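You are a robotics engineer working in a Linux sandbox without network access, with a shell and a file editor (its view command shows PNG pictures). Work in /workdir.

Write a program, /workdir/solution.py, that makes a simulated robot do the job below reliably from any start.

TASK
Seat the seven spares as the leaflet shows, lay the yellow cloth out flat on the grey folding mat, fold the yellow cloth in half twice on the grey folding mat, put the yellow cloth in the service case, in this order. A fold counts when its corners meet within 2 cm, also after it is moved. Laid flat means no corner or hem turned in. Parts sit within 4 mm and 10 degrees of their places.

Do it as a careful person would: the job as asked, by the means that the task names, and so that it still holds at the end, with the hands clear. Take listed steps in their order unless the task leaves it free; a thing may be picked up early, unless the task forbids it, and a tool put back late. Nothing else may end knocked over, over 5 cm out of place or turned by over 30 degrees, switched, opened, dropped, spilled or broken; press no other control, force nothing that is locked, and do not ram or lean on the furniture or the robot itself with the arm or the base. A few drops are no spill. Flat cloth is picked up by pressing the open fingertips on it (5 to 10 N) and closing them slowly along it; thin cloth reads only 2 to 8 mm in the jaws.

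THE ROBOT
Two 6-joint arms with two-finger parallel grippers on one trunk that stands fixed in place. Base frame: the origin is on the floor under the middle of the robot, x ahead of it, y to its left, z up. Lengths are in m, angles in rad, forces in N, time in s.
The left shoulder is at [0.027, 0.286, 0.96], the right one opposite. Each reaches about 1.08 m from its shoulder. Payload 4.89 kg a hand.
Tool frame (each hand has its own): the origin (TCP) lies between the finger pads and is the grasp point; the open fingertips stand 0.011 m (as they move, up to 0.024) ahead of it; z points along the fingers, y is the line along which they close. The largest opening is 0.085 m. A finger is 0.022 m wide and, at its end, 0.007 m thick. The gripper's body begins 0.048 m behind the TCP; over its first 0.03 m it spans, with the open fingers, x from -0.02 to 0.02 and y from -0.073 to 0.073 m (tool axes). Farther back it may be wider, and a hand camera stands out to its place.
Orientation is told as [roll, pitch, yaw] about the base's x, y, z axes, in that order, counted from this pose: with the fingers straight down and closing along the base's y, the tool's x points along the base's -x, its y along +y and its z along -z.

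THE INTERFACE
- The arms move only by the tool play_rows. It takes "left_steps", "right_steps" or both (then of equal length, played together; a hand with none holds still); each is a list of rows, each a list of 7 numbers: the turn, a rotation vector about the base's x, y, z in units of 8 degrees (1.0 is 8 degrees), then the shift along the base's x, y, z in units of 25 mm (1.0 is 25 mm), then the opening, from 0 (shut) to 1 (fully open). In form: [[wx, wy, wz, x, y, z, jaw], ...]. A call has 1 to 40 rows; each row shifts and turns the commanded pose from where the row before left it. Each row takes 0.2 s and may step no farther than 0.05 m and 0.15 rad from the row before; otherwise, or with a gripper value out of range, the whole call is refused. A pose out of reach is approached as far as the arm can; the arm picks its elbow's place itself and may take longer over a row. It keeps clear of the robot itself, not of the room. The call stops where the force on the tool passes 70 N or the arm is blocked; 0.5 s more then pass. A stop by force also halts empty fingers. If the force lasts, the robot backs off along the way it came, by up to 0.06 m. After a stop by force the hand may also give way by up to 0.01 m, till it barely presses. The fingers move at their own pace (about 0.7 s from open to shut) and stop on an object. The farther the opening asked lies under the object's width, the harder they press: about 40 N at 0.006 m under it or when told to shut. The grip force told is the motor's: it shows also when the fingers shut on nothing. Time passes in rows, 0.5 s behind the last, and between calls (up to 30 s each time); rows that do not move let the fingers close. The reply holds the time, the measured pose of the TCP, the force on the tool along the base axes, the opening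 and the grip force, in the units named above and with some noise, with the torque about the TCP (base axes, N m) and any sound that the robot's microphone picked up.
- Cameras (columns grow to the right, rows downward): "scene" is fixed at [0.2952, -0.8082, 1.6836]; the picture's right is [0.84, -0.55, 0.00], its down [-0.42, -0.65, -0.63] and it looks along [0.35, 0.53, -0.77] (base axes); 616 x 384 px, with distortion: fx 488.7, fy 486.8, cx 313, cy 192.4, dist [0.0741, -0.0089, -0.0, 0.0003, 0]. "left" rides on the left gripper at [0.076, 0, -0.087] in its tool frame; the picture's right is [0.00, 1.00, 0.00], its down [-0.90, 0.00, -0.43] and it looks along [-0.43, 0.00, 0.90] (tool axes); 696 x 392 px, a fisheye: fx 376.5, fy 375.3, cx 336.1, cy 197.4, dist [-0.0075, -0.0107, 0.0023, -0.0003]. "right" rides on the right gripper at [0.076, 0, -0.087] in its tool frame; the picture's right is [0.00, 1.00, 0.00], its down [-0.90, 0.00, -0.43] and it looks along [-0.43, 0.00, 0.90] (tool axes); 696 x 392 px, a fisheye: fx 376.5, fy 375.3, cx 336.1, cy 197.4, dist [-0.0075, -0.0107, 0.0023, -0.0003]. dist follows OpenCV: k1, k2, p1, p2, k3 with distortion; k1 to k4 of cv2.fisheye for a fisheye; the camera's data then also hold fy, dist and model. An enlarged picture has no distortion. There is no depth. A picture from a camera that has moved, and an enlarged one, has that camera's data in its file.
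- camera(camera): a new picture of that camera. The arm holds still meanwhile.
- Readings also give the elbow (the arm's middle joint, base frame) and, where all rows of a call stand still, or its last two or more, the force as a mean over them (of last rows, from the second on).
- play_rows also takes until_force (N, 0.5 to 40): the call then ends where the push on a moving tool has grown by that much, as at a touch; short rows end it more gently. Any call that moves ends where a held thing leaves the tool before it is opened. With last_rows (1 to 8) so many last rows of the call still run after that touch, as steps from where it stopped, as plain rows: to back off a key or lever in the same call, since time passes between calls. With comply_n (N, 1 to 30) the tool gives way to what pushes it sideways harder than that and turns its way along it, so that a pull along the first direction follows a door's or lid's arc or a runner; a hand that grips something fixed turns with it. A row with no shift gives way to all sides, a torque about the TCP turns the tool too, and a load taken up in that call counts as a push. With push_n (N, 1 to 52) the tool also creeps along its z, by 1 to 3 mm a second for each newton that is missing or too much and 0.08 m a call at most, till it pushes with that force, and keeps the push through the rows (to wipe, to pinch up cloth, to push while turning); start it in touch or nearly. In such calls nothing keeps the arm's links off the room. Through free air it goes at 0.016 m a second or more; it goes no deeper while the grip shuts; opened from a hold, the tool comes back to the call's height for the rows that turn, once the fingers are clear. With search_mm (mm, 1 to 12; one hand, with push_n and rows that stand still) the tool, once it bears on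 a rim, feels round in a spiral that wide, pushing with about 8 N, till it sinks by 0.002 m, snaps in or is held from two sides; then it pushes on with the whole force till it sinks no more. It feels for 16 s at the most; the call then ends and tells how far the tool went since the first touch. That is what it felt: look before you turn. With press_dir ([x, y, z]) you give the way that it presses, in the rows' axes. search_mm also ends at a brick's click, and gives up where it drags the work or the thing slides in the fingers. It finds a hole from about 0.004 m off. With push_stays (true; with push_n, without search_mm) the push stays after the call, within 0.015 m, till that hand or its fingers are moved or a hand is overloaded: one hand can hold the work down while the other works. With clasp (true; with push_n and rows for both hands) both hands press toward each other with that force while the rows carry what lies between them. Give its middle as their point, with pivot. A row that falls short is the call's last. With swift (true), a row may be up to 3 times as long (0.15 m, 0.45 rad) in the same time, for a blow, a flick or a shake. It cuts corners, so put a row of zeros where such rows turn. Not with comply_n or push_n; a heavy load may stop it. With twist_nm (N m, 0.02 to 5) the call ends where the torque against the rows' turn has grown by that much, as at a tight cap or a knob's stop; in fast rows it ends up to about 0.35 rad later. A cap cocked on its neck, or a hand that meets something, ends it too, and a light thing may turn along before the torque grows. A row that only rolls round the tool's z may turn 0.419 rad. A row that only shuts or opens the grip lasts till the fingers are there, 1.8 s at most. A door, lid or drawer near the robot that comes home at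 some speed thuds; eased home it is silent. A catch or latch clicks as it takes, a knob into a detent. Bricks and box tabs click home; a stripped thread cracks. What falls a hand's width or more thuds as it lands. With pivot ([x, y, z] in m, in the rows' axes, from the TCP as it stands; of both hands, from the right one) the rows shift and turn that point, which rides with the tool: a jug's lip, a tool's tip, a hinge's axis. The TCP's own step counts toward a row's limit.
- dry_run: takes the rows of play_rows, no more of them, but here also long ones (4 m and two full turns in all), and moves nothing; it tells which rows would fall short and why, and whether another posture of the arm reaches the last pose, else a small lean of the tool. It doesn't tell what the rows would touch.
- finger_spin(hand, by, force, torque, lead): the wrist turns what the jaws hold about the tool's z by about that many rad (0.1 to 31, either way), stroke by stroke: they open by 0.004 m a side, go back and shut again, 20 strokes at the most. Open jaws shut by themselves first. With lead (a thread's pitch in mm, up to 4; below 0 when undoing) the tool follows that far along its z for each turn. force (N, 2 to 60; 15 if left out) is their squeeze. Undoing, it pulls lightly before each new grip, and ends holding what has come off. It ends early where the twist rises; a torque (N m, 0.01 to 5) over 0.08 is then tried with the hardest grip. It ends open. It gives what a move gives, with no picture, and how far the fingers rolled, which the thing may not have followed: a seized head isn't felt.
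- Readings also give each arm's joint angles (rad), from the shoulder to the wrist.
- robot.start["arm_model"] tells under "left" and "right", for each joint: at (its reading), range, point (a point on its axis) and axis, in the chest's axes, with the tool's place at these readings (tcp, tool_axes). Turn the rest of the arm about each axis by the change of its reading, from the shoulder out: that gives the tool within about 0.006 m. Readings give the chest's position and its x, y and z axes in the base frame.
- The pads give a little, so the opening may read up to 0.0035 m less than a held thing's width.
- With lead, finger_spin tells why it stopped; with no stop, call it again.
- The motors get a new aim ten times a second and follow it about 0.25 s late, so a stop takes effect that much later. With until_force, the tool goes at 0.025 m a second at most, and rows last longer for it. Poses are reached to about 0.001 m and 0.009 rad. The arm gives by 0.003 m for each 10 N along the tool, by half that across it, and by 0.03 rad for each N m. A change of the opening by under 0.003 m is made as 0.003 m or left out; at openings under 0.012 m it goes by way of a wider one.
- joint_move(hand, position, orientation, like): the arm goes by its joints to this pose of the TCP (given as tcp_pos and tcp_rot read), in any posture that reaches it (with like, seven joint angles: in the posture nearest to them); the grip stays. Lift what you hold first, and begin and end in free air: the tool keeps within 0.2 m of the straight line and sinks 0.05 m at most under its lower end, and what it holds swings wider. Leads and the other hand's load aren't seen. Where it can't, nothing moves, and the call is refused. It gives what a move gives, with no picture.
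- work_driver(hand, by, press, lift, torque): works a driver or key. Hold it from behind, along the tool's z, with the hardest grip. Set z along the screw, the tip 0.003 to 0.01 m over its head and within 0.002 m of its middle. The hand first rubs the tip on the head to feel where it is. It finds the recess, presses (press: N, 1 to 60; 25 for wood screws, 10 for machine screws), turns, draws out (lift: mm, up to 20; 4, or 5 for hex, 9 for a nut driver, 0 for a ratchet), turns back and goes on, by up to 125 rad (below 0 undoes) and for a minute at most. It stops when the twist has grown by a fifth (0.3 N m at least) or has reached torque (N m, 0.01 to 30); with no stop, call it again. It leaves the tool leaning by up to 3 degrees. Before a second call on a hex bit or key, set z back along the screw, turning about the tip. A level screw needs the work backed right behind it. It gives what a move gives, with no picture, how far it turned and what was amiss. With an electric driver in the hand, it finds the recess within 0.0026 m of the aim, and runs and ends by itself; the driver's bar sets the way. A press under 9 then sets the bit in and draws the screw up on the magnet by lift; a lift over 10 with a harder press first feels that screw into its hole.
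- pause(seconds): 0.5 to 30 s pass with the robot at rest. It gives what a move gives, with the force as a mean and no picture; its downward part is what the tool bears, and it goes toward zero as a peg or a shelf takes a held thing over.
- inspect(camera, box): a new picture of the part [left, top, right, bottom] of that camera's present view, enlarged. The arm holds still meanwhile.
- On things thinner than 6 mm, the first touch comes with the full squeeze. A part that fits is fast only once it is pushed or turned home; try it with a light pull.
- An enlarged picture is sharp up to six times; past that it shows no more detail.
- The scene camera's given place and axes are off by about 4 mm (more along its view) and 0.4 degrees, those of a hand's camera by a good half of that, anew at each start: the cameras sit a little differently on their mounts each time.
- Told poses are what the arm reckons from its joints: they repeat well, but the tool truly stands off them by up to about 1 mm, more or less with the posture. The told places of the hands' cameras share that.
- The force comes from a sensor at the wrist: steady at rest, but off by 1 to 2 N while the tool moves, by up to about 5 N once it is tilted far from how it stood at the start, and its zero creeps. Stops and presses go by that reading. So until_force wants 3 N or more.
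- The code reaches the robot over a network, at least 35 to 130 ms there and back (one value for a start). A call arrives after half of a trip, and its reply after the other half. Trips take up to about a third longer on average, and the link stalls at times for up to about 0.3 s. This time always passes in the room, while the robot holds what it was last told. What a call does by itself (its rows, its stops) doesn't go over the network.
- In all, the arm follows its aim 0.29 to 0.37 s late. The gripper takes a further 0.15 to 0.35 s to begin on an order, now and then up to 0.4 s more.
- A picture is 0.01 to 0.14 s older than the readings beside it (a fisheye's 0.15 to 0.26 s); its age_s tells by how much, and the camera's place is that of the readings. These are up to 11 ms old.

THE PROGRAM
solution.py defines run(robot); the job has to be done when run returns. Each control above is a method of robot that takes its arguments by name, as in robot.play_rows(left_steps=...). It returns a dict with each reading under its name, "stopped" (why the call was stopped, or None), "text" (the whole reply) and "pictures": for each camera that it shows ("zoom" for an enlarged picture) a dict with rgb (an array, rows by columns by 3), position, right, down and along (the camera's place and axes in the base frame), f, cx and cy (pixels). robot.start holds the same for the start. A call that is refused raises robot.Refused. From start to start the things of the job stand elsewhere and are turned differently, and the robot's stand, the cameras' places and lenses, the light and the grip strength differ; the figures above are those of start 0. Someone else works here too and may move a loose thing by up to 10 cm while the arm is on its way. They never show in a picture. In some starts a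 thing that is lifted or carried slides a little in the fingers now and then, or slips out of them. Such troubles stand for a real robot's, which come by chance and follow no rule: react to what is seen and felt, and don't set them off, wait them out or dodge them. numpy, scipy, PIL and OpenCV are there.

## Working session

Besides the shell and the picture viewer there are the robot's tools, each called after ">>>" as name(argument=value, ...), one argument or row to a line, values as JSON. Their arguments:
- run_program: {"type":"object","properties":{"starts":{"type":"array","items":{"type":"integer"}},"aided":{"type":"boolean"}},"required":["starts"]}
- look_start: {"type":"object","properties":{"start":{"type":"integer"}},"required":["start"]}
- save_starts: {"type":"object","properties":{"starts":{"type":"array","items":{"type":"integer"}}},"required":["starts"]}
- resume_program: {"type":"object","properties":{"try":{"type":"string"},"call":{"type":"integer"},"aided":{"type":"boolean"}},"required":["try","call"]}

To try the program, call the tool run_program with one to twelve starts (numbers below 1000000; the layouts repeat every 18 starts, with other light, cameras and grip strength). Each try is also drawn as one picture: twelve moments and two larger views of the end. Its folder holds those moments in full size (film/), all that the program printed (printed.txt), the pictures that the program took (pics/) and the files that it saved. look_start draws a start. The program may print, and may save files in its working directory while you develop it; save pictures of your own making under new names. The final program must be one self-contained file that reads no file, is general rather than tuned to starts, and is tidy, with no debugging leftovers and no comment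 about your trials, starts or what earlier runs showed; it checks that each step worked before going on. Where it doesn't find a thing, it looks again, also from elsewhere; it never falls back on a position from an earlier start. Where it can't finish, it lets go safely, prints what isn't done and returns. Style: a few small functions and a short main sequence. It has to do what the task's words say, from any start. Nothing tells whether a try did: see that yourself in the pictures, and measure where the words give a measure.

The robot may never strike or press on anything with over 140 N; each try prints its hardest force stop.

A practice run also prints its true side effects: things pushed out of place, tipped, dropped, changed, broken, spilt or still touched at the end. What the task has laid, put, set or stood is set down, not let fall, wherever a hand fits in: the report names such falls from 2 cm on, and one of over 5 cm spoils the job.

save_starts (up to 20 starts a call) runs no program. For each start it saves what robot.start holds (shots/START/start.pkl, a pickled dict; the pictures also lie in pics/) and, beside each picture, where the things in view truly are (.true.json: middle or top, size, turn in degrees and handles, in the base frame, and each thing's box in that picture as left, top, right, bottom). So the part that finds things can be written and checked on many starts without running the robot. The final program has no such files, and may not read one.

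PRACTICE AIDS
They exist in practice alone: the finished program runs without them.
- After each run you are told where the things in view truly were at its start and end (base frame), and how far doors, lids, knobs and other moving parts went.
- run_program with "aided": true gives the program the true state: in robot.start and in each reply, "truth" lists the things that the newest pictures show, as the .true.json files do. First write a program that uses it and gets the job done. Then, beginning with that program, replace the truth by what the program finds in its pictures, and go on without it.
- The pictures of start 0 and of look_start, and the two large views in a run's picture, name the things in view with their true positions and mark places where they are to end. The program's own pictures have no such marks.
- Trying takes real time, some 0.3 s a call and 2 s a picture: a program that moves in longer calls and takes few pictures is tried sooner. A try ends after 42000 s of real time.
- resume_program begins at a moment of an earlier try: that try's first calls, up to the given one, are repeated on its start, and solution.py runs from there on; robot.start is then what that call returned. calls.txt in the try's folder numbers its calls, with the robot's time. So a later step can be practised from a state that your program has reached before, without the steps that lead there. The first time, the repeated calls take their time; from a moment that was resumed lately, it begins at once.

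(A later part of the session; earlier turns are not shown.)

```bash
cd /workdir; cat src/d_see.py; cat src/e_flat.py
```

```text
# ---------------------------------------------------------------- seeing the cloth

CLOTH, CLOTH_TOP = 0.273, MAT_TOP + 0.002
SIDE = {'left': 1, 'right': -1}
Tip = namedtuple('Tip', 'at out flaw index', defaults=(0, 0))
Cloth = namedtuple('Cloth', 'outline area tips pic')


def cross(a, b):
    return a[..., 0] * b[..., 1] - a[..., 1] * b[..., 0]


def fit_line(points):
    """A point on the best line, its direction from the first point to the last, and the largest miss."""
    middle = points.mean(0)
    way = np.linalg.svd(points - middle, full_matrices=False)[2][0]
    return middle, way * np.sign(way @ (points[-1] - points[0])), abs(cross(points - middle, way)).max()


def meet(a, b):
    return a[0] + a[1] * cross(b[0] - a[0], b[1]) / (cross(a[1], b[1]) + 1e-9)


def tips_of(outline):
    """The outline's sharp turns; the flaw tells how unlike a true corner each one looks."""
    before, after = outline - np.roll(outline, 12, 0), np.roll(outline, -12, 0) - outline
    turn = np.arctan2(cross(before, after), (before * after).sum(1))
    tips = []
    for i in np.flatnonzero((turn > 0.6) & (turn == maximum_filter1d(turn, 25, mode='wrap'))):
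        a, b = (fit_line(outline.take(i + way * np.arange(4, 24), 0, mode='wrap')) for way in (-1, 1))
        angle = np.degrees(np.arccos(np.clip(a[1] @ b[1], -1, 1)))
        flaw = max(0, (angle - 98) / 10, (75 - angle) / 40) + norm(meet(a, b) - outline[i]) / 0.004 + max(a[2], b[2]) / 0.003
        tips.append(Tip(outline[i], -unit(a[1] + b[1]), min(flaw, 9), i))
    return tips


def trace(pic, mid, half, scene, px=0.0006):
    """The largest yellow patch near mid, with its outline anticlockwise in 1 mm steps; None if there is none."""
    places = grid(mid, half, px)
    mask = (paint(blur(sample(pic, places, CLOTH_TOP), 1), 'yellow') > 0.5) & ~off_limits(places, scene)
    _, patches = cv2.connectedComponents(cv2.morphologyEx(np.uint8(mask), cv2.MORPH_CLOSE, np.ones((5, 5))))
    sizes = np.bincount(patches[mask], minlength=1)
    if sizes.max() * px ** 2 < 0.005:
        return None
    border = cv2.findContours(np.uint8(patches == sizes.argmax()), cv2.RETR_EXTERNAL, cv2.CHAIN_APPROX_NONE)[0][0][:, 0]
    points = gaussian_filter1d(places[border[:, 1], border[:, 0]], 1, axis=0, mode='wrap')
    area = cross(points, np.roll(points, -1, 0)).sum() / 2
    points = points[::int(np.sign(area))]
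    way = np.r_[0, norm(np.diff(points, axis=0)).cumsum()]
    outline = np.c_[tuple(np.interp(np.arange(0, way[-1], 0.001), way, part) for part in points.T)]
    return Cloth(outline, abs(area) / CLOTH ** 2, tips_of(outline), pic)


def stand_by(arms, hand, scene):
    """Take an empty hand out of the other's way."""
    here, spot = arms.pos(hand), np.r_[np.maximum(scene.mat[:2] + [-0.15, SIDE[hand] * 0.38], [0.42, -1]), TABLE + 0.26]
    if norm(here - spot) > 0.02:
        arms.go(hand, dict(p=[*here[:2], max(here[2], TABLE + 0.2)]), dict(p=spot, yaw=0))


def see_cloth(arms, scene, at, hand='left', radius=0.24):
    """The cloth from above, the view centred on it; None if it is not near at."""
    for _ in range(3):
        arms.jaw[hand] = OPEN
        cloth = trace(arms.view(hand, np.r_[at[:2], CLOTH_TOP], radius, 0.16 + radius, back=0.33 * radius), at, radius + 0.04, scene)
        if cloth is None:
            return None
        middle = (cloth.outline.min(0) + cloth.outline.max(0)) / 2
        pixels = project(cloth.pic, np.c_[cloth.outline, np.full(len(cloth.outline), CLOTH_TOP)])
        if pixels.min() > 8 and (pixels < np.subtract(cloth.pic['rgb'].shape[1::-1], 8)).all() and norm(middle - at[:2]) < 0.09:
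            break
        at = middle
    draw(arms, cloth, middle, hand)  #D
    return cloth


def find_cloth(arms, scene, at):
    """The cloth near at or anywhere else on the table."""
    places = [at, *placed([[0, 0.28], [0, 0], [0.15, 0.3], [0, -0.3], [0, -0.6], [0, 0.55]], scene.mat)]
    for place in places:
        hand = 'left' if place[1] > scene.mat[1] - 0.2 else 'right'
        stand_by(arms, HANDS[hand == 'left'], scene)
        cloth = see_cloth(arms, scene, place, hand)
        if cloth:
            return cloth
    raise Unfinished('the cloth was not found')


def corners_of(cloth):
    """Where the cloth's four sides would meet: near right, far right, far left, near left."""
    centre, _, turn = cv2.minAreaRect(np.float32(cloth.outline))
    sides = []
    for way in wrap(turn, 90) + np.array([180, -90, 0, 90]):
        out, across = local(cloth.outline, np.r_[centre, way]).T
        on_side = np.flatnonzero((out > 0) & (abs(across) < 0.7 * abs(across).max()))
        sides.append(fit_line(cloth.outline[on_side]))
    return np.array([meet(a, b) for a, b in zip(sides, sides[1:] + sides[:1])])


def corner_tips(cloth):
    corners = corners_of(cloth)
    return [Tip(at, unit(unit(at - a) + unit(at - b))) for a, at, b in zip(np.roll(corners, 1, 0), corners, np.roll(corners, -1, 0))]


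def seams(cloth, px=0.0006):
    """Places inside the outline where an edge that lies on top shows as a line."""
    places = grid(cloth.outline.mean(0), 0.18, px)
    inside = cv2.fillPoly(np.zeros(places.shape[:2], np.uint8), [np.int32((cloth.outline - places[0, 0])[:, ::-1] / px)], 1)
    depth = cv2.distanceTransform(inside, cv2.DIST_L2, 3) * px
    shade, core = np.log(np.nan_to_num(sample(cloth.pic, places, CLOTH_TOP)[..., :2].mean(-1)) + 10), np.float32(depth > 0.003)
    shade, lines = core * (shade - blur(core * shade, 8) / (blur(core, 8) + 1e-6)), 0
    for turn in range(0, 180, 15):
        u, v = np.moveaxis(turned(np.dstack(np.mgrid[-20:21, -20:21]), turn), -1, 0)
        bell = np.exp(-(u / 10) ** 2 - (v / 1.7) ** 2)
        step, ridge = v * bell, (v ** 2 - np.average(v ** 2, weights=bell)) * bell
        lines = np.maximum(lines, np.hypot(*[cv2.filter2D(shade, -1, kernel / abs(kernel).sum()) for kernel in (step, ridge)]))
    return places[(depth > 0.006) & (lines > 3.5 * np.median(lines[depth > 0.006]))]


def flaws(cloth, limit=0.012):
    """The corners and stretches of hem that are turned in; each one's flaw tells how far in it reaches."""
    corners, points = corners_of(cloth), np.vstack([cloth.outline, seams(cloth)])
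    outs = turned(unit(np.roll(corners, -1, 0) - corners), -90)
    depths = ((corners - points[:, None]) * outs).sum(-1)
    size = depths.min(1) * (1 + (np.arange(len(points)) < len(cloth.outline))) * (depths.min(1) < 0.06)
    found = []
    while size.max() > limit:
        k = size.argmax()
        sides = depths[k] < depths[k].min() + 0.025
        found.append(Tip(points[k] + depths[k, sides] @ outs[sides], unit(outs[sides].sum(0)), size[k] * np.sqrt(sides.sum())))
        size[norm(points - points[k]) < 0.05] = 0
    log('   flaws', [(t.at.round(3).tolist(), round(heading(t.out)), round(t.flaw * 1000)) for t in found], 'sides', sides_of(corners).round(4), 'diag', norm(corners[:2] - corners[2:]).round(3))  #D
    return found


def sides_of(corners):
    return norm(corners - np.roll(corners, -1, 0))


def on_mat(points, scene):
    return abs(local(points, scene.mat)).max() < 0.181


def edge_near(arms, hand, tip):
    """The cloth's outermost point at a tip, from close by; None if no edge is there any more."""
    pic = arms.look(hand, np.r_[tip.at, CLOTH_TOP], 0.04)
    steps = np.dstack(np.mgrid[-0.03:0.02:0.0004, -0.014:0.014:0.0004])
    yellow = steps[paint(blur(sample(pic, placed(steps, np.r_[tip.at, heading(tip.out)]), CLOTH_TOP), 1), 'yellow') > 0.5]
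    if len(yellow) < 100 or yellow[:, 0].max() > 0.019:
        log('   no edge', hand, len(yellow))  #D
        return None
    log('   edge', hand, (yellow[:, 0].max() * 1000).round(1), (yellow[yellow[:, 0] > yellow[:, 0].max() - 0.006, 1].mean() * 1000).round(1))  #D
    return placed([yellow[:, 0].max(), yellow[yellow[:, 0] > yellow[:, 0].max() - 0.006, 1].mean()], np.r_[tip.at, heading(tip.out)])


def draw(arms, cloth, mid, tag):  #D
    im = np.nan_to_num(sample(cloth.pic, grid(mid, 0.21, 0.0006), CLOTH_TOP)).astype(np.uint8)[..., ::-1].copy()  #D
    cr = lambda p: tuple(int(v) for v in ((np.asarray(p)[:2] - mid[:2]) / 0.0006 + 350)[::-1])  #D
    for t in cloth.tips: cv2.circle(im, cr(t.at), 9, (255, 0, 0), 2); cv2.putText(im, '%.1f' % t.flaw, cr(t.at + 0.02 * t.out - [-0.005, 0.015]), 0, 1, (255, 255, 255), 3)  #D
    tr = (arms.thing('yellow cloth') or [None])[0]  #D
    for c in tr['own_corners'] if tr else []: cv2.circle(im, cr(c), 7, (0, 0, 255), -1); cv2.putText(im, '%d' % round((c[2] - 0.743) * 1000), cr(np.add(c, [0.008, 0.005, 0])), 0, 0.9, (0, 0, 255), 2)  #D
    cv2.imwrite('sv_%03d_%s.jpg' % (arms.n, tag), im); pickle.dump((cloth.pic, tr, mid), open('sv_%03d_%s.pkl' % (arms.n, tag), 'wb'))  #D
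    log('   cloth', arms.n, tag, 'area %.2f' % cloth.area, tr and tr['lies_open'], tr and tr['own_corners'])  #D


# ---------------------------------------------------------------- handling the cloth

FLAT = 0.02


def cloth_place(scene):
    """Where the flat cloth's middle is to be: on the mat, a little toward where both arms reach best."""
    return scene.mat[:2] + [np.clip(0.3 * (0.6 - scene.mat[0]), -0.02, 0.02), 0.005]


def tips_at(hand, at, z, yaw, opening, roll=0):
    """The goal that sets the fingertips at height z, either side of a point."""
    way = np.sign(along(yaw) @ (at - ARM_ROOT[hand][:2]))
    pitch = way * next((tilt for tilt in range(50) if reaches(hand, np.r_[at, z + 0.06], yaw, way * tilt, roll)), 50)
    frame = axes(yaw, pitch, roll)
    low = 0.008 * abs(frame[2, 0]) + 0.007 * abs(frame[2, 1])
    return dict(p=np.r_[at, z + low] - frame[:, 2] * tip_ahead(opening), yaw=yaw, tilt=(pitch, roll), w=opening)


def raised(goals, dz, **leg):
    return {**{hand: {**goal, 'p': goal['p'] + [0, 0, dz]} for hand, goal in goals.items()}, **leg}


def each(hands, n=None, **goal):
    return {**dict.fromkeys(hands, goal), 'n': n} if n else dict.fromkeys(hands, goal)


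def has_cloth(arms, hand):
    return arms.jaw[hand] == 0 and arms.width(hand) > 0.0009


def closing_way(yaw, tip):
    """The line along which the fingers close at a yaw, pointing outward at a tip."""
    return along(yaw + 90) * np.sign(along(yaw + 90) @ tip.out)


def hand_yaw(hand, tip, usual, scene):
    """The yaw that closes the fingers most nearly across a tip, near the usual one, and what it costs in awkwardness."""
    def cost(yaw):
        pitch = abs(lean(hand, np.r_[tip.at, MAT_TOP + 0.06], yaw, level=True)[0])
        room = clearance(tip.at - 0.015 * tip.out, yaw, 0.042, MAT_TOP, scene)
        camera = norm(obstacles(scene) - [*tip.at - 0.076 * along(yaw), TABLE + 0.11 - 0.0015 * pitch]).min()
        return (abs(wrap(yaw - 90 - heading(tip.out), 180)) / 30 + max(0, abs(yaw - usual) - 75) / 30 + max(0, pitch - 20) / 5
                + 9 * (room < 0.003) + 9 * (camera < 0.035))

    yaws = -35 * SIDE[hand] + wrap(heading(tip.out) + np.arange(0, 360, 15) + 35 * SIDE[hand])
    return min((cost(yaw), yaw) for yaw in yaws if abs(yaw + 35 * SIDE[hand]) < 145)[::-1]


def hover(arms, goals):
    """Bring hands from wherever they are to 6 cm over their goals; tells whether they got there."""
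    far = {hand: goal for hand, goal in goals.items() if norm((arms.pos(hand) - goal['p'])[:2]) > 0.06}
    rise = {hand: dict(by=[0, 0, max(0, TABLE + 0.16 - arms.pos(hand)[2])]) for hand in far}
    return arms.move(*([rise, raised(far, 0.14)] if far else []), raised(goals, 0.06))


def pinch(arms, tips, yaws, layers=1, opening=0.04, roll=1.5):
    """Pinch the cloth at tips: one finger presses on it while the other ploughs the edge up against that one."""
    for _ in range(3):
        hands = [hand for hand in tips if not has_cloth(arms, hand)]
        outs = {hand: closing_way(yaws[hand], tips[hand]) for hand in hands}

        def goals(places):
            return {hand: tips_at(hand, places[hand] - outs[hand] * (opening / 2 - 0.003), MAT_TOP + 0.003 + 0.001 * layers,
                                  yaws[hand], opening, -roll * along(yaws[hand] + 90) @ outs[hand]) for hand in hands}

        if not hover(arms, goals({hand: tips[hand].at for hand in hands})):
            return False
        places = {hand: edge_near(arms, hand, tips[hand]) for hand in hands}
        if any(place is None for place in places.values()):
            return False
        down = goals(places)
        arms.move(raised(down, 0.025), raised(down, 0.006, step=0.01), raised(down, 0, n=3))
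        closing = {hand: dict(by=[*outs[hand] * (0.014 - opening) / 2, 0], w=0.014) for hand in hands}
        arms.move(each(hands, 4), {**closing, 'n': 5}, each(hands, w=0), push_n=7)
        arms.say('shut', *hands)  #D
        arms.move(each(hands, 2, by=[0, 0, 0.02]))
        arms.say('pinch', *hands)  #D
        if all(has_cloth(arms, hand) for hand in tips):
            return True
    return False


def release(arms):
    """Lower whatever holds the cloth to the table, open it and lift it clear."""
    for hand in HANDS:
        if arms.jaw[hand] == 0:
            if has_cloth(arms, hand) and arms.pos(hand)[2] > TABLE + 0.05:
                arms.go(hand, dict(p=[*arms.pos(hand)[:2], TABLE + 0.04]), step=0.005, until_force=4)
            arms.go(hand, dict(w=0.04), dict(by=[0, 0, 0.06]))


def iron(arms, tips, yaws, layers, force=6):
    """Pin the cloth with one fingertip, skim outward with the other and press it down on what is turned up at the tips."""
    outs = {hand: closing_way(yaws[hand], tip) for hand, tip in tips.items()}
    inside = np.clip(max(tip.flaw for tip in tips.values()) + 0.04, 0.06, 0.09)

    def goals(opening, skim):
        roll = np.degrees(skim / (opening + 0.007))
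        return {hand: tips_at(hand, tip.at + outs[hand] * (opening / 2 - inside), MAT_TOP + 0.001 * layers + skim / 2, yaws[hand], opening,
                              roll * along(yaws[hand] + 90) @ outs[hand]) for hand, tip in tips.items()}

    if hover(arms, goals(0.016, 0.004)):
        arms.move(raised(goals(0.016, 0.004), 0.014, step=0.02), raised(goals(0.016, 0.004), 0.001, n=3))
        stroke_out = [{**goals(opening, 0.004), 'n': 3} for opening in np.linspace(0.016, inside - 0.012, 5)[1:]]
        arms.move(each(tips, 3), *stroke_out, each(tips, 2), {**goals(inside - 0.012, 0), 'n': 4}, each(tips, 3), push_n=force)
        arms.say('ironed', *tips)  #D
        arms.move(each(tips, 3, by=[0, 0, 0.05]))


def nearer_hand(at, scene):
    return 'left' if at[1] > scene.mat[1] - 0.2 and norm(at - ARM_ROOT['left'][:2]) < norm(at - ARM_ROOT['right'][:2]) + 0.15 else 'right'


def smooth(arms, scene, tips, layers=1):
    """Iron at each of the tips in turn."""
    for tip in sorted(tips, key=lambda tip: (tip.at[1] > scene.mat[1] - 0.05, heading(tip.out))):
        hand = 'left' if tip.at[1] > scene.mat[1] - 0.05 else 'right'
        yaw, cost = hand_yaw(hand, tip._replace(at=tip.at + 0.01 * tip.out), arms.angles(hand)[0], scene)
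        stand_by(arms, HANDS[hand == 'left'], scene)
        log('   iron', hand, tip, round(yaw), round(cost, 1))  #D
        if cost < 6:
            iron(arms, {hand: tip}, {hand: yaw}, layers)


def slide(arms, scene, corners):
    """Drag the flat cloth to its place under the open fingertips, if it lies askew or off that place."""
    middle, turn = corners.mean(0), wrap(heading(corners[1] + corners[2] - corners[0] - corners[3]) - scene.mat[2])
    shift = cloth_place(scene) - middle
    log('   off', shift, turn)  #D
    if norm(shift) < 0.012 and abs(turn) < 5:
        return False
    lead = 0.06 * unit(shift)
    start = {'left': tips_at('left', middle + lead, MAT_TOP + 0.004, turn, OPEN)}
    stand_by(arms, 'right', scene)
    if hover(arms, start):
        arms.move(raised(start, 0.012, step=0.02), raised(start, 0, n=3))
        end = tips_at('left', middle + shift + turned(lead, -turn), MAT_TOP + 0.004, 0, OPEN)
        arms.move(each(start, 3), {'left': end, 'n': 8 + int(norm(shift) / 0.005)}, each(start, 2), push_n=3)
        arms.say('slid', 'left')  #D
        arms.go('left', dict(by=[0, 0, 0.05]))
    return True


# ---------------------------------------------------------------- laying the cloth flat

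def trail(arms, scene, hand):
    """Let the cloth hang from one hand and draw it out along the mat; tells whether it is still held."""
    def at(y, z):
        return dict(p=[scene.mat[0] - 0.03, scene.mat[1] + y, z], yaw=0)

    here = arms.pos(hand)
    arms.go(hand, dict(p=[*(here[:2] + at(-0.12, 0)['p'][:2]) / 2, TABLE + 0.36]), at(-0.17, TABLE + 0.43), step=0.04)
    if has_cloth(arms, hand):
        arms.go(hand, at(-0.05, TABLE + 0.36), at(0.22, TABLE + 0.08), at(0.28, TABLE + 0.035), step=0.035)
    arms.say('trailed', hand)  #D
    return has_cloth(arms, hand)


def lay(arms, scene, widest):
    """Stretch the cloth between both hands, let it hang before the table and draw it over the edge onto the mat."""
    start, span = (arms.pos('left') + arms.pos('right'))[:2] / 2, (arms.pos('left') - arms.pos('right'))[:2]
    yaws, width, turn = {hand: arms.angles(hand)[0] for hand in HANDS}, norm(span), wrap(heading(span) - 90)
    edge, middle = scene.mat[0] - 0.218, cloth_place(scene)[1]

    def both(x, z, width, yaw=90, y=middle, skew=0):
        return {hand: dict(p=[*[x, y] + side * along(90 + skew) * width / 2, TABLE + z], yaw=-side * yaw) for hand, side in SIDE.items()}

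    legs = []
    for part in 0.25, 0.5, 0.75, 1:
        x, y = start + part * ([edge + 0.1, middle] - start)
        legs.append(both(x, min(0.34, 0.06 + 0.4 * part), width - 0.005, y=y, skew=(1 - part) * turn))
        for hand in HANDS:
            legs[-1][hand]['yaw'] += (1 - part) * (yaws[hand] + 90 * SIDE[hand])
    arms.move(*legs, step=0.04)
    arms.move(both(edge + 0.1, 0.34, max(widest, width)), step=0.005, until_force=3)
    arms.say('taut', *HANDS)  #D
    width = arms.pos('left')[1] - arms.pos('right')[1] - 0.005
    inset = np.clip((CLOTH - width) / 2, 0.012, 0.035)
    end = cloth_place(scene)[0] + CLOTH / 2 - inset
    log('   span %.3f' % width, [t['own_corners'] for t in arms.thing('yellow cloth')])  #D
    if all(has_cloth(arms, hand) for hand in HANDS):
        arms.move(both(edge - 0.04, 0.33, width), both(edge - 0.04, np.interp(edge, [0.27, 0.35], [0.14, 0.08]), width))
        arms.move(both(edge + 0.05, 0.07, width), step=0.04)
    arms.move({**both(end - 0.08, 0.05, width), 'step': 0.035}, {**both(end, 0.04, width - 0.004, 45), 'step': 0.02})
    arms.say('laid', *HANDS)  #D


def best_pair(cloth, scene, last):
    """The two tips most like neighbouring corners, for the left and the right hand, and the hands' yaws; or None."""
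    pairs = []
    for a, b in permutations(cloth.tips, 2):
        span = a.at - b.at
        if 0.18 < norm(span) < 0.3 and abs(wrap(heading(span) - 80)) < 90:
            beyond = cross(span, cloth.outline.mean(0) - b.at) < 0
            first, second = (a, b) if beyond else (b, a)
            hem = np.roll(cloth.outline, -first.index, 0)[:(second.index - first.index) % len(cloth.outline)]
            again = sum(norm(tip.at - place) < 0.05 for tip in (a, b) for place in last)
            cost = (a.flaw + b.flaw) * (1 if cloth.area < 0.85 else 0.2) + max(0, abs(norm(span) - CLOTH) - 0.005) / 0.015
            cost += abs(cross(hem - b.at, unit(span))).max() / 0.015 + again + abs(wrap(heading(span) - 90)) / 60
            pairs.append((cost + (not beyond) * (1 if cloth.area < 0.85 else 5), len(pairs), a, b, beyond))
    for cost, _, a, b, beyond in sorted(pairs)[:4]:
        tips = dict(left=a, right=b)
        fits = {hand: hand_yaw(hand, tip, heading(a.at - b.at) - 180 * (hand == 'left'), scene) for hand, tip in tips.items()}
        log('   pair %.1f' % cost, a.at, b.at, beyond, fits)  #D
        if max(fit[1] for fit in fits.values()) < 3:
            return tips, {hand: fit[0] for hand, fit in fits.items()}
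    return None


def take_corner(arms, scene, cloth, last):
    """Pinch the likeliest corner with one hand, far from the last grip if there was one; gives that hand or None."""
    def cost(tip):
        return tip.flaw - sum(norm(tip.at - place) for place in last) / 0.02 + hand_yaw(nearer_hand(tip.at, scene), tip, 0, scene)[1]

    tip = min(cloth.tips, key=cost)
    hand = nearer_hand(tip.at, scene)
    yaw, cost = hand_yaw(hand, tip, 0, scene)
    log('   corner', hand, tip, yaw, cost)  #D
    stand_by(arms, HANDS[hand == 'left'], scene)
    return hand if cost < 8 and pinch(arms, {hand: tip}, {hand: yaw}) else None


def take_neighbour(arms, scene):
    """With the cloth trailing from a corner in the left hand, pinch the next corner, or the hem near it, with the right."""
    held = arms.pos('left')[:2]
    cloth = see_cloth(arms, scene, held - [0, 0.2], 'right')
    if cloth is None or norm(cloth.outline - held).max() < 0.3:
        return False
    reach = norm(cloth.outline - held)
    axis, ring = unit(cloth.outline[reach.argmax()] - held), np.flatnonzero(abs(reach - 0.26) < 0.02)
    widest = ring[abs(cross(cloth.outline[ring] - held, axis)).argmax()]
    hem = Tip(cloth.outline[widest], turned(unit(np.diff(cloth.outline.take([widest - 8, widest + 8], 0, mode='wrap'), axis=0)[0]), -90), 1.5)
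    tip = min([hem] + [tip for tip in cloth.tips if 0.21 < norm(tip.at - held) < 0.28], key=lambda tip: tip.flaw)
    yaw, cost = hand_yaw('right', tip, heading(held - tip.at), scene)
    log('   neighbour', tip, yaw, cost)  #D
    return cost < 4 and pinch(arms, {'right': tip}, {'right': yaw})


def lies_flat(arms, scene, cloth):
    """Centre and iron a cloth that is nearly open; gives it as it then lies, and whether that is flat on the mat."""
    for attempt in range(3):
        if sides_of(corners_of(cloth)).min() < CLOTH - 0.045:
            return cloth, False
        if slide(arms, scene, corners_of(cloth)):
            cloth = find_cloth(arms, scene, cloth_place(scene))
        found = flaws(cloth)
        curled = [tip for tip in corner_tips(cloth) if not attempt and all(norm(tip.at - other.at) > 0.03 for other in found)]
        smooth(arms, scene, found + curled)
        cloth = find_cloth(arms, scene, cloth_place(scene))
        if cloth.area < 0.85:
            return cloth, False
        left = flaws(cloth, FLAT)
        if not left and abs(sides_of(corners_of(cloth)) - CLOTH - 0.004).max() < 0.011 and on_mat(cloth.outline, scene):
            return cloth, True
        if sum(tip.flaw for tip in left) > 0.8 * sum(tip.flaw for tip in found):
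            break
    return cloth, False


def flatten(arms, scene, at):
    """Lay the cloth out flat on the mat, taking it up again by better corners until it is."""
    last, areas = [], [0]
    for _ in range(24):
        cloth = find_cloth(arms, scene, at)
        at = cloth_place(scene)
        if cloth.area > 0.9:
            cloth, flat = lies_flat(arms, scene, cloth)
            if flat:
                return cloth
        gaining = cloth.area > 0.5 and (len(areas) < 3 or cloth.area > min(0.85, max(areas[:-1]) + 0.05))
        pair = gaining and best_pair(cloth, scene, last)
        areas = areas + [cloth.area] if pair else [0]
        if pair:
            if pinch(arms, *pair):
                lay(arms, scene, 0.25 if cloth.area > 0.85 else 0.3)
        else:
            hand = take_corner(arms, scene, cloth, last if len(last) == 1 else [])
            if hand and trail(arms, scene, hand) and hand == 'left' and take_neighbour(arms, scene):
                lay(arms, scene, 0.3)
        last = [arms.pos(hand)[:2] for hand in HANDS if arms.pos(hand)[2] < TABLE + 0.12]
        release(arms)
    raise Unfinished('the cloth could not be laid flat')
```

```bash
cd /workdir; cat src/f_fold.py; cat src/x_dev.py; cat src/m_cloth.py; cat src/m_spares.py; cat b.sh build.sh; nproc
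```

```text
# ---------------------------------------------------------------- folding and stowing the cloth

BITE = 0.037


def turn_over(arms, hems, targets, layers):
    """Carry the pinched hems over onto their targets, leaning so that they come to lie the other way up."""
    yaws = {hand: arms.angles(hand)[0] for hand in hems}

    def at(part, z, roll):
        return {hand: tips_at(hand, hem.at - BITE * hem.out + part * (targets[hand] - hem.at + 2 * BITE * hem.out), MAT_TOP + z,
                              yaws[hand], 0, roll * np.sign(along(yaws[hand] + 90) @ hem.out)) for hand, hem in hems.items()}

    arms.move(at(0.2, 0.065, 0), step=0.02)
    if all(has_cloth(arms, hand) for hand in hems):
        arms.move(at(0.5, 0.09, 15), {**at(0.8, 0.05, 36), 'step': 0.015}, {**at(1, 0.004 * layers + 0.011, 45), 'step': 0.015}, step=0.02)
        arms.say('over', *hems)  #D
        if all(has_cloth(arms, hand) for hand in hems):
            return True
        arms.move(at(0.5, 0.09, 15), at(0.2, 0.05, 0), step=0.02)
    arms.move(at(0, 0.012, 0), step=0.015)
    release(arms)
    return False


def lay_off(arms, hands, way):
    """Open wide without dragging the cloth, and brush the pinched hem down along the way it came."""
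    arms.move(each(hands, 4, w=0.04, by=[*-0.014 * way, 0.012]), each(hands, 5), each(hands, 5, by=[*0.05 * way, 0]),
              each(hands, 3), each(hands, 3, by=[0, 0, 0.05]))


def fold(arms, scene, cloth, layers):
    """Fold the flat cloth from far to near (from near to far close to the robot), or the doubled one from right to left."""
    near_right, far_right, far_left, near_left = corners_of(cloth)
    if layers == 2:
        moving, still, parts = (near_right, far_right), (near_left, far_left), dict(left=0.5)
    else:
        moving, still, parts = (far_right, far_left), (near_right, near_left), dict(left=0.78, right=0.22)
        if scene.mat[0] < 0.58:
            moving, still = still, moving
    out = unit(sum(moving) - sum(still))
    hems = {hand: Tip(moving[0] + part * (moving[1] - moving[0]), out) for hand, part in parts.items()}
    targets = {hand: still[0] + part * (still[1] - still[0]) for hand, part in parts.items()}
    yaws = {hand: heading(out) + 90 if layers == 2 else wrap(heading(out), 180) - 90 * SIDE[hand] for hand in hems}
    if layers == 1 and abs(tips_at('right', hems['right'].at, MAT_TOP, yaws['right'], 0)['tilt'][0]) > 8:
        yaws['right'] = yaws['left']
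    if not (pinch(arms, hems, yaws, layers, roll=2.5 * layers - 1) and turn_over(arms, hems, targets, layers)):
        release(arms)
        return None
    lay_off(arms, hems, -out)
    iron(arms, {hand: Tip(targets[hand], -out) for hand in hems}, yaws, 2 * layers)
    cloth = find_cloth(arms, scene, sum(still) / 2 + CLOTH / 4 * out)
    found = flaws(cloth)
    truth_gaps(arms)  #D
    if found:
        smooth(arms, scene, found, 2 * layers)
        cloth = find_cloth(arms, scene, cloth.outline.mean(0))
        flaws(cloth)
        truth_gaps(arms)  #D
    return cloth


def stow(arms, scene, cloth):
    """Draw the folded cloth by its crease over the case's rim and lay it in the large compartment."""
    stand_by(arms, 'left', scene)
    scene.case = find_case(arms, scene.filled, scene.case)
    near_right, far_right, _, _ = corners_of(cloth)
    crease = Tip((near_right + far_right) / 2, turned(unit(far_right - near_right), -90))
    if not pinch(arms, {'right': crease}, {'right': wrap(heading(crease.out) + 90)}, 4, 0.036, 6):
        release(arms)
        return False

    def over(y, z):
        return tips_at('right', placed([-0.059, y - 0.036], scene.case), z, scene.case[2], 0)

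    arms.go('right', tips_at('right', crease.at + 0.02 * crease.out, MAT_TOP + 0.06, arms.angles('right')[0], 0),
            over(0.11, MAT_TOP + 0.06), step=0.02)
    arms.go('right', over(0.02, CASE_FLOOR + 0.05), over(0, CASE_FLOOR + 0.025), over(0, CASE_FLOOR + 0.01), step=0.015)
    arms.say('stowed', 'right')  #D
    arms.move(each(['right'], 5, w=0.05, by=[*-0.018 * along(scene.case[2] + 90), 0]), each(['right'], 3), each(['right'], 5, by=[0, 0, 0.08]))
    cloth = see_cloth(arms, scene, placed([-0.059, 0], scene.case), 'right', 0.14)
    if cloth: flaws(cloth); log('   in case', local(cloth.outline, scene.case).min(0), local(cloth.outline, scene.case).max(0)); truth_gaps(arms)  #D
    return True


def truth_gaps(arms):  #D
    for t in arms.thing('yellow cloth'):  #D
        C = np.array(t['own_corners']); log('   GAPS', [round(norm(C[i] - C[j]) * 1000) for i, j in ((0, 1), (2, 3), (1, 2), (3, 0), (0, 2), (1, 3))], 'z', ((C[:, 2] - 0.743) * 1000).round(), t['lies_open'])  #D


def truth_cloth(arms, hand='left'):
    r = arms.robot.camera(camera='scene'); arms.n += 1; arms.truth = r.get('truth')
    t = arms.thing('yellow cloth')[0]
    return np.array(t['own_corners']), t['lies_open']


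def square(C):
    m = C.mean(0)
    return {k: C[np.argmax((C - m)[:, :2] @ v)] for k, v in dict(nl=(-1, 1), nr=(-1, -1), fl=(1, 1), fr=(1, -1)).items()}


def snap(arms, hand, at, r, tag):
    pic = arms.look(hand, at, r)
    cv2.imwrite('sv_%03d_%s.jpg' % (arms.n, tag), pic['rgb'][::-1, ::-1, ::-1])
    t = arms.thing('yellow cloth')
    if t: log('   snap', arms.n, tag, t[0]['lies_open'], t[0]['own_corners'])


def observe(arms, hand, at, yaw, dist=0.16, height=0.09, pitch=40):
    arms.go(hand, dict(p=[*(at[:2] - along(yaw) * dist), TABLE + height + 0.08], yaw=yaw, tilt=(pitch, 0), w=OPEN), dict(by=[0, 0, -0.08]))


def topview(arms, mat, tag, side=True):
    arms.move({'right': dict(p=[mat[0] - 0.15, mat[1] - 0.36, 1.0], yaw=0), 'left': dict(w=OPEN, by=[0, 0, 0.1])})
    pic = arms.view('left', np.r_[mat[:2], MAT_TOP], 0.23, 0.36, 0, back=0.06)
    im = np.nan_to_num(sample(pic, grid(mat, 0.2, 0.0005), 0.744)).astype(np.uint8)[..., ::-1].copy()
    t = arms.thing('yellow cloth')[0]; C = np.array(t['own_corners'])
    for j, c in enumerate(C):
        q = ((c[:2] - mat[:2]) / 0.0005 + 400)[::-1].astype(int); cv2.circle(im, tuple(q), 4, (0, 0, 255), -1); cv2.putText(im, '%d' % round((c[2] - 0.743) * 1000), tuple(q + [6, -6]), 0, 0.8, (255, 0, 0), 2)
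    cv2.imwrite('sv_%03d_%s.jpg' % (arms.n, tag), im)
    pickle.dump((pic, t, mat), open('sv_%03d_%s.pkl' % (arms.n, tag), 'wb'))
    log('   top', arms.n, tag, t['lies_open'], C.tolist(), 'sides', norm(C - np.roll(C, 1, 0)).round(3), 'diag', norm(C - np.roll(C, 2, 0))[:2].round(3))
    if side: sideview(arms, np.r_[C.mean(0)[:2], 0.75], tag)
    return C


def sideview(arms, p, tag, r=0.17):
    sc = arms.lens.get('scene')
    if sc is None: sc = arms.lens['scene'] = arms.robot.camera(camera='scene')['pictures']['scene']; arms.n += 1
    uv = project(sc, p); s = r / norm(p - sc['position']) * sc['f']
    b = np.clip([uv[0] - s * 1.2, uv[1] - s * 1.2, uv[0] + s * 1.2, uv[1] + s * 1.2], 0, [616, 384, 616, 384])
    r = arms.robot.inspect(camera='scene', box=[int(v) for v in b]); arms.n += 1; arms.truth = r.get('truth')
    cv2.imwrite('sv_%03d_%s_s.jpg' % (arms.n, tag), r['pictures']['zoom']['rgb'][..., ::-1])
    log('   side', arms.n, tag, [t['own_corners'] for t in arms.thing('yellow cloth')])
MAT_TOP = TABLE + 0.002


def resumed(robot, state):
    arms = Arms(robot)
    mat, leaflet, case, mount = state
    arms.mount = {h: np.array(m) for h, m in mount.items()}
    return arms, SimpleNamespace(mat=np.array(mat), leaflet=np.array(leaflet), case=np.array(case), loose=[], filled=7)


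def run(robot):
    arms = Arms(robot)
    try:
        scene = survey(arms); scene.filled = 7
        pickle.dump((scene.mat, scene.leaflet, scene.case, arms.mount), open('scene.pkl', 'wb'))
        cloth = flatten(arms, scene, placed([0, 0.28], scene.mat))
        log('FLAT', arms.n, arms.reading['clock'])
        cloth = fold(arms, scene, cloth, 1)
        log('FOLD1', arms.n, bool(cloth))
        cloth = cloth and fold(arms, scene, cloth, 2)
        log('FOLD2', arms.n, bool(cloth))
        log('STOW', cloth and stow(arms, scene, cloth), arms.n, arms.reading['clock'])
    except Unfinished as e:
        print('not done:', e); log('not done', e)
    except Exception:
        import traceback; log(traceback.format_exc()); print('BUG')


def run(robot):
    arms = Arms(robot)
    try:
        scene = survey(arms)
        
        while scene.filled < len(POCKETS):
            seat_next(arms, scene)
    except Unfinished as e:
        print('not done:', e)
    except Exception:  #D
        import traceback; log(traceback.format_exc()); print('BUG')  #D
    arms.say('end', 'right')  #D
#!/bin/bash
./build.sh a_base.py b_see.py c_spares.py d_see.py e_flat.py $( [ -f src/f_fold.py ] && echo f_fold.py ) x_dev.py state.py "$@"
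#!/bin/bash
# usage: build.sh files...   (dev build);  FINAL=1 build.sh files...
cd /workdir/src
if [ -n "$FINAL" ]; then cat "$@" | grep -v '#D$' > ../solution.py; else cat "$@" > ../solution.py; fi
cd ..; python3 -c "import ast;ast.parse(open('solution.py').read())" && wc -l solution.py
2
```

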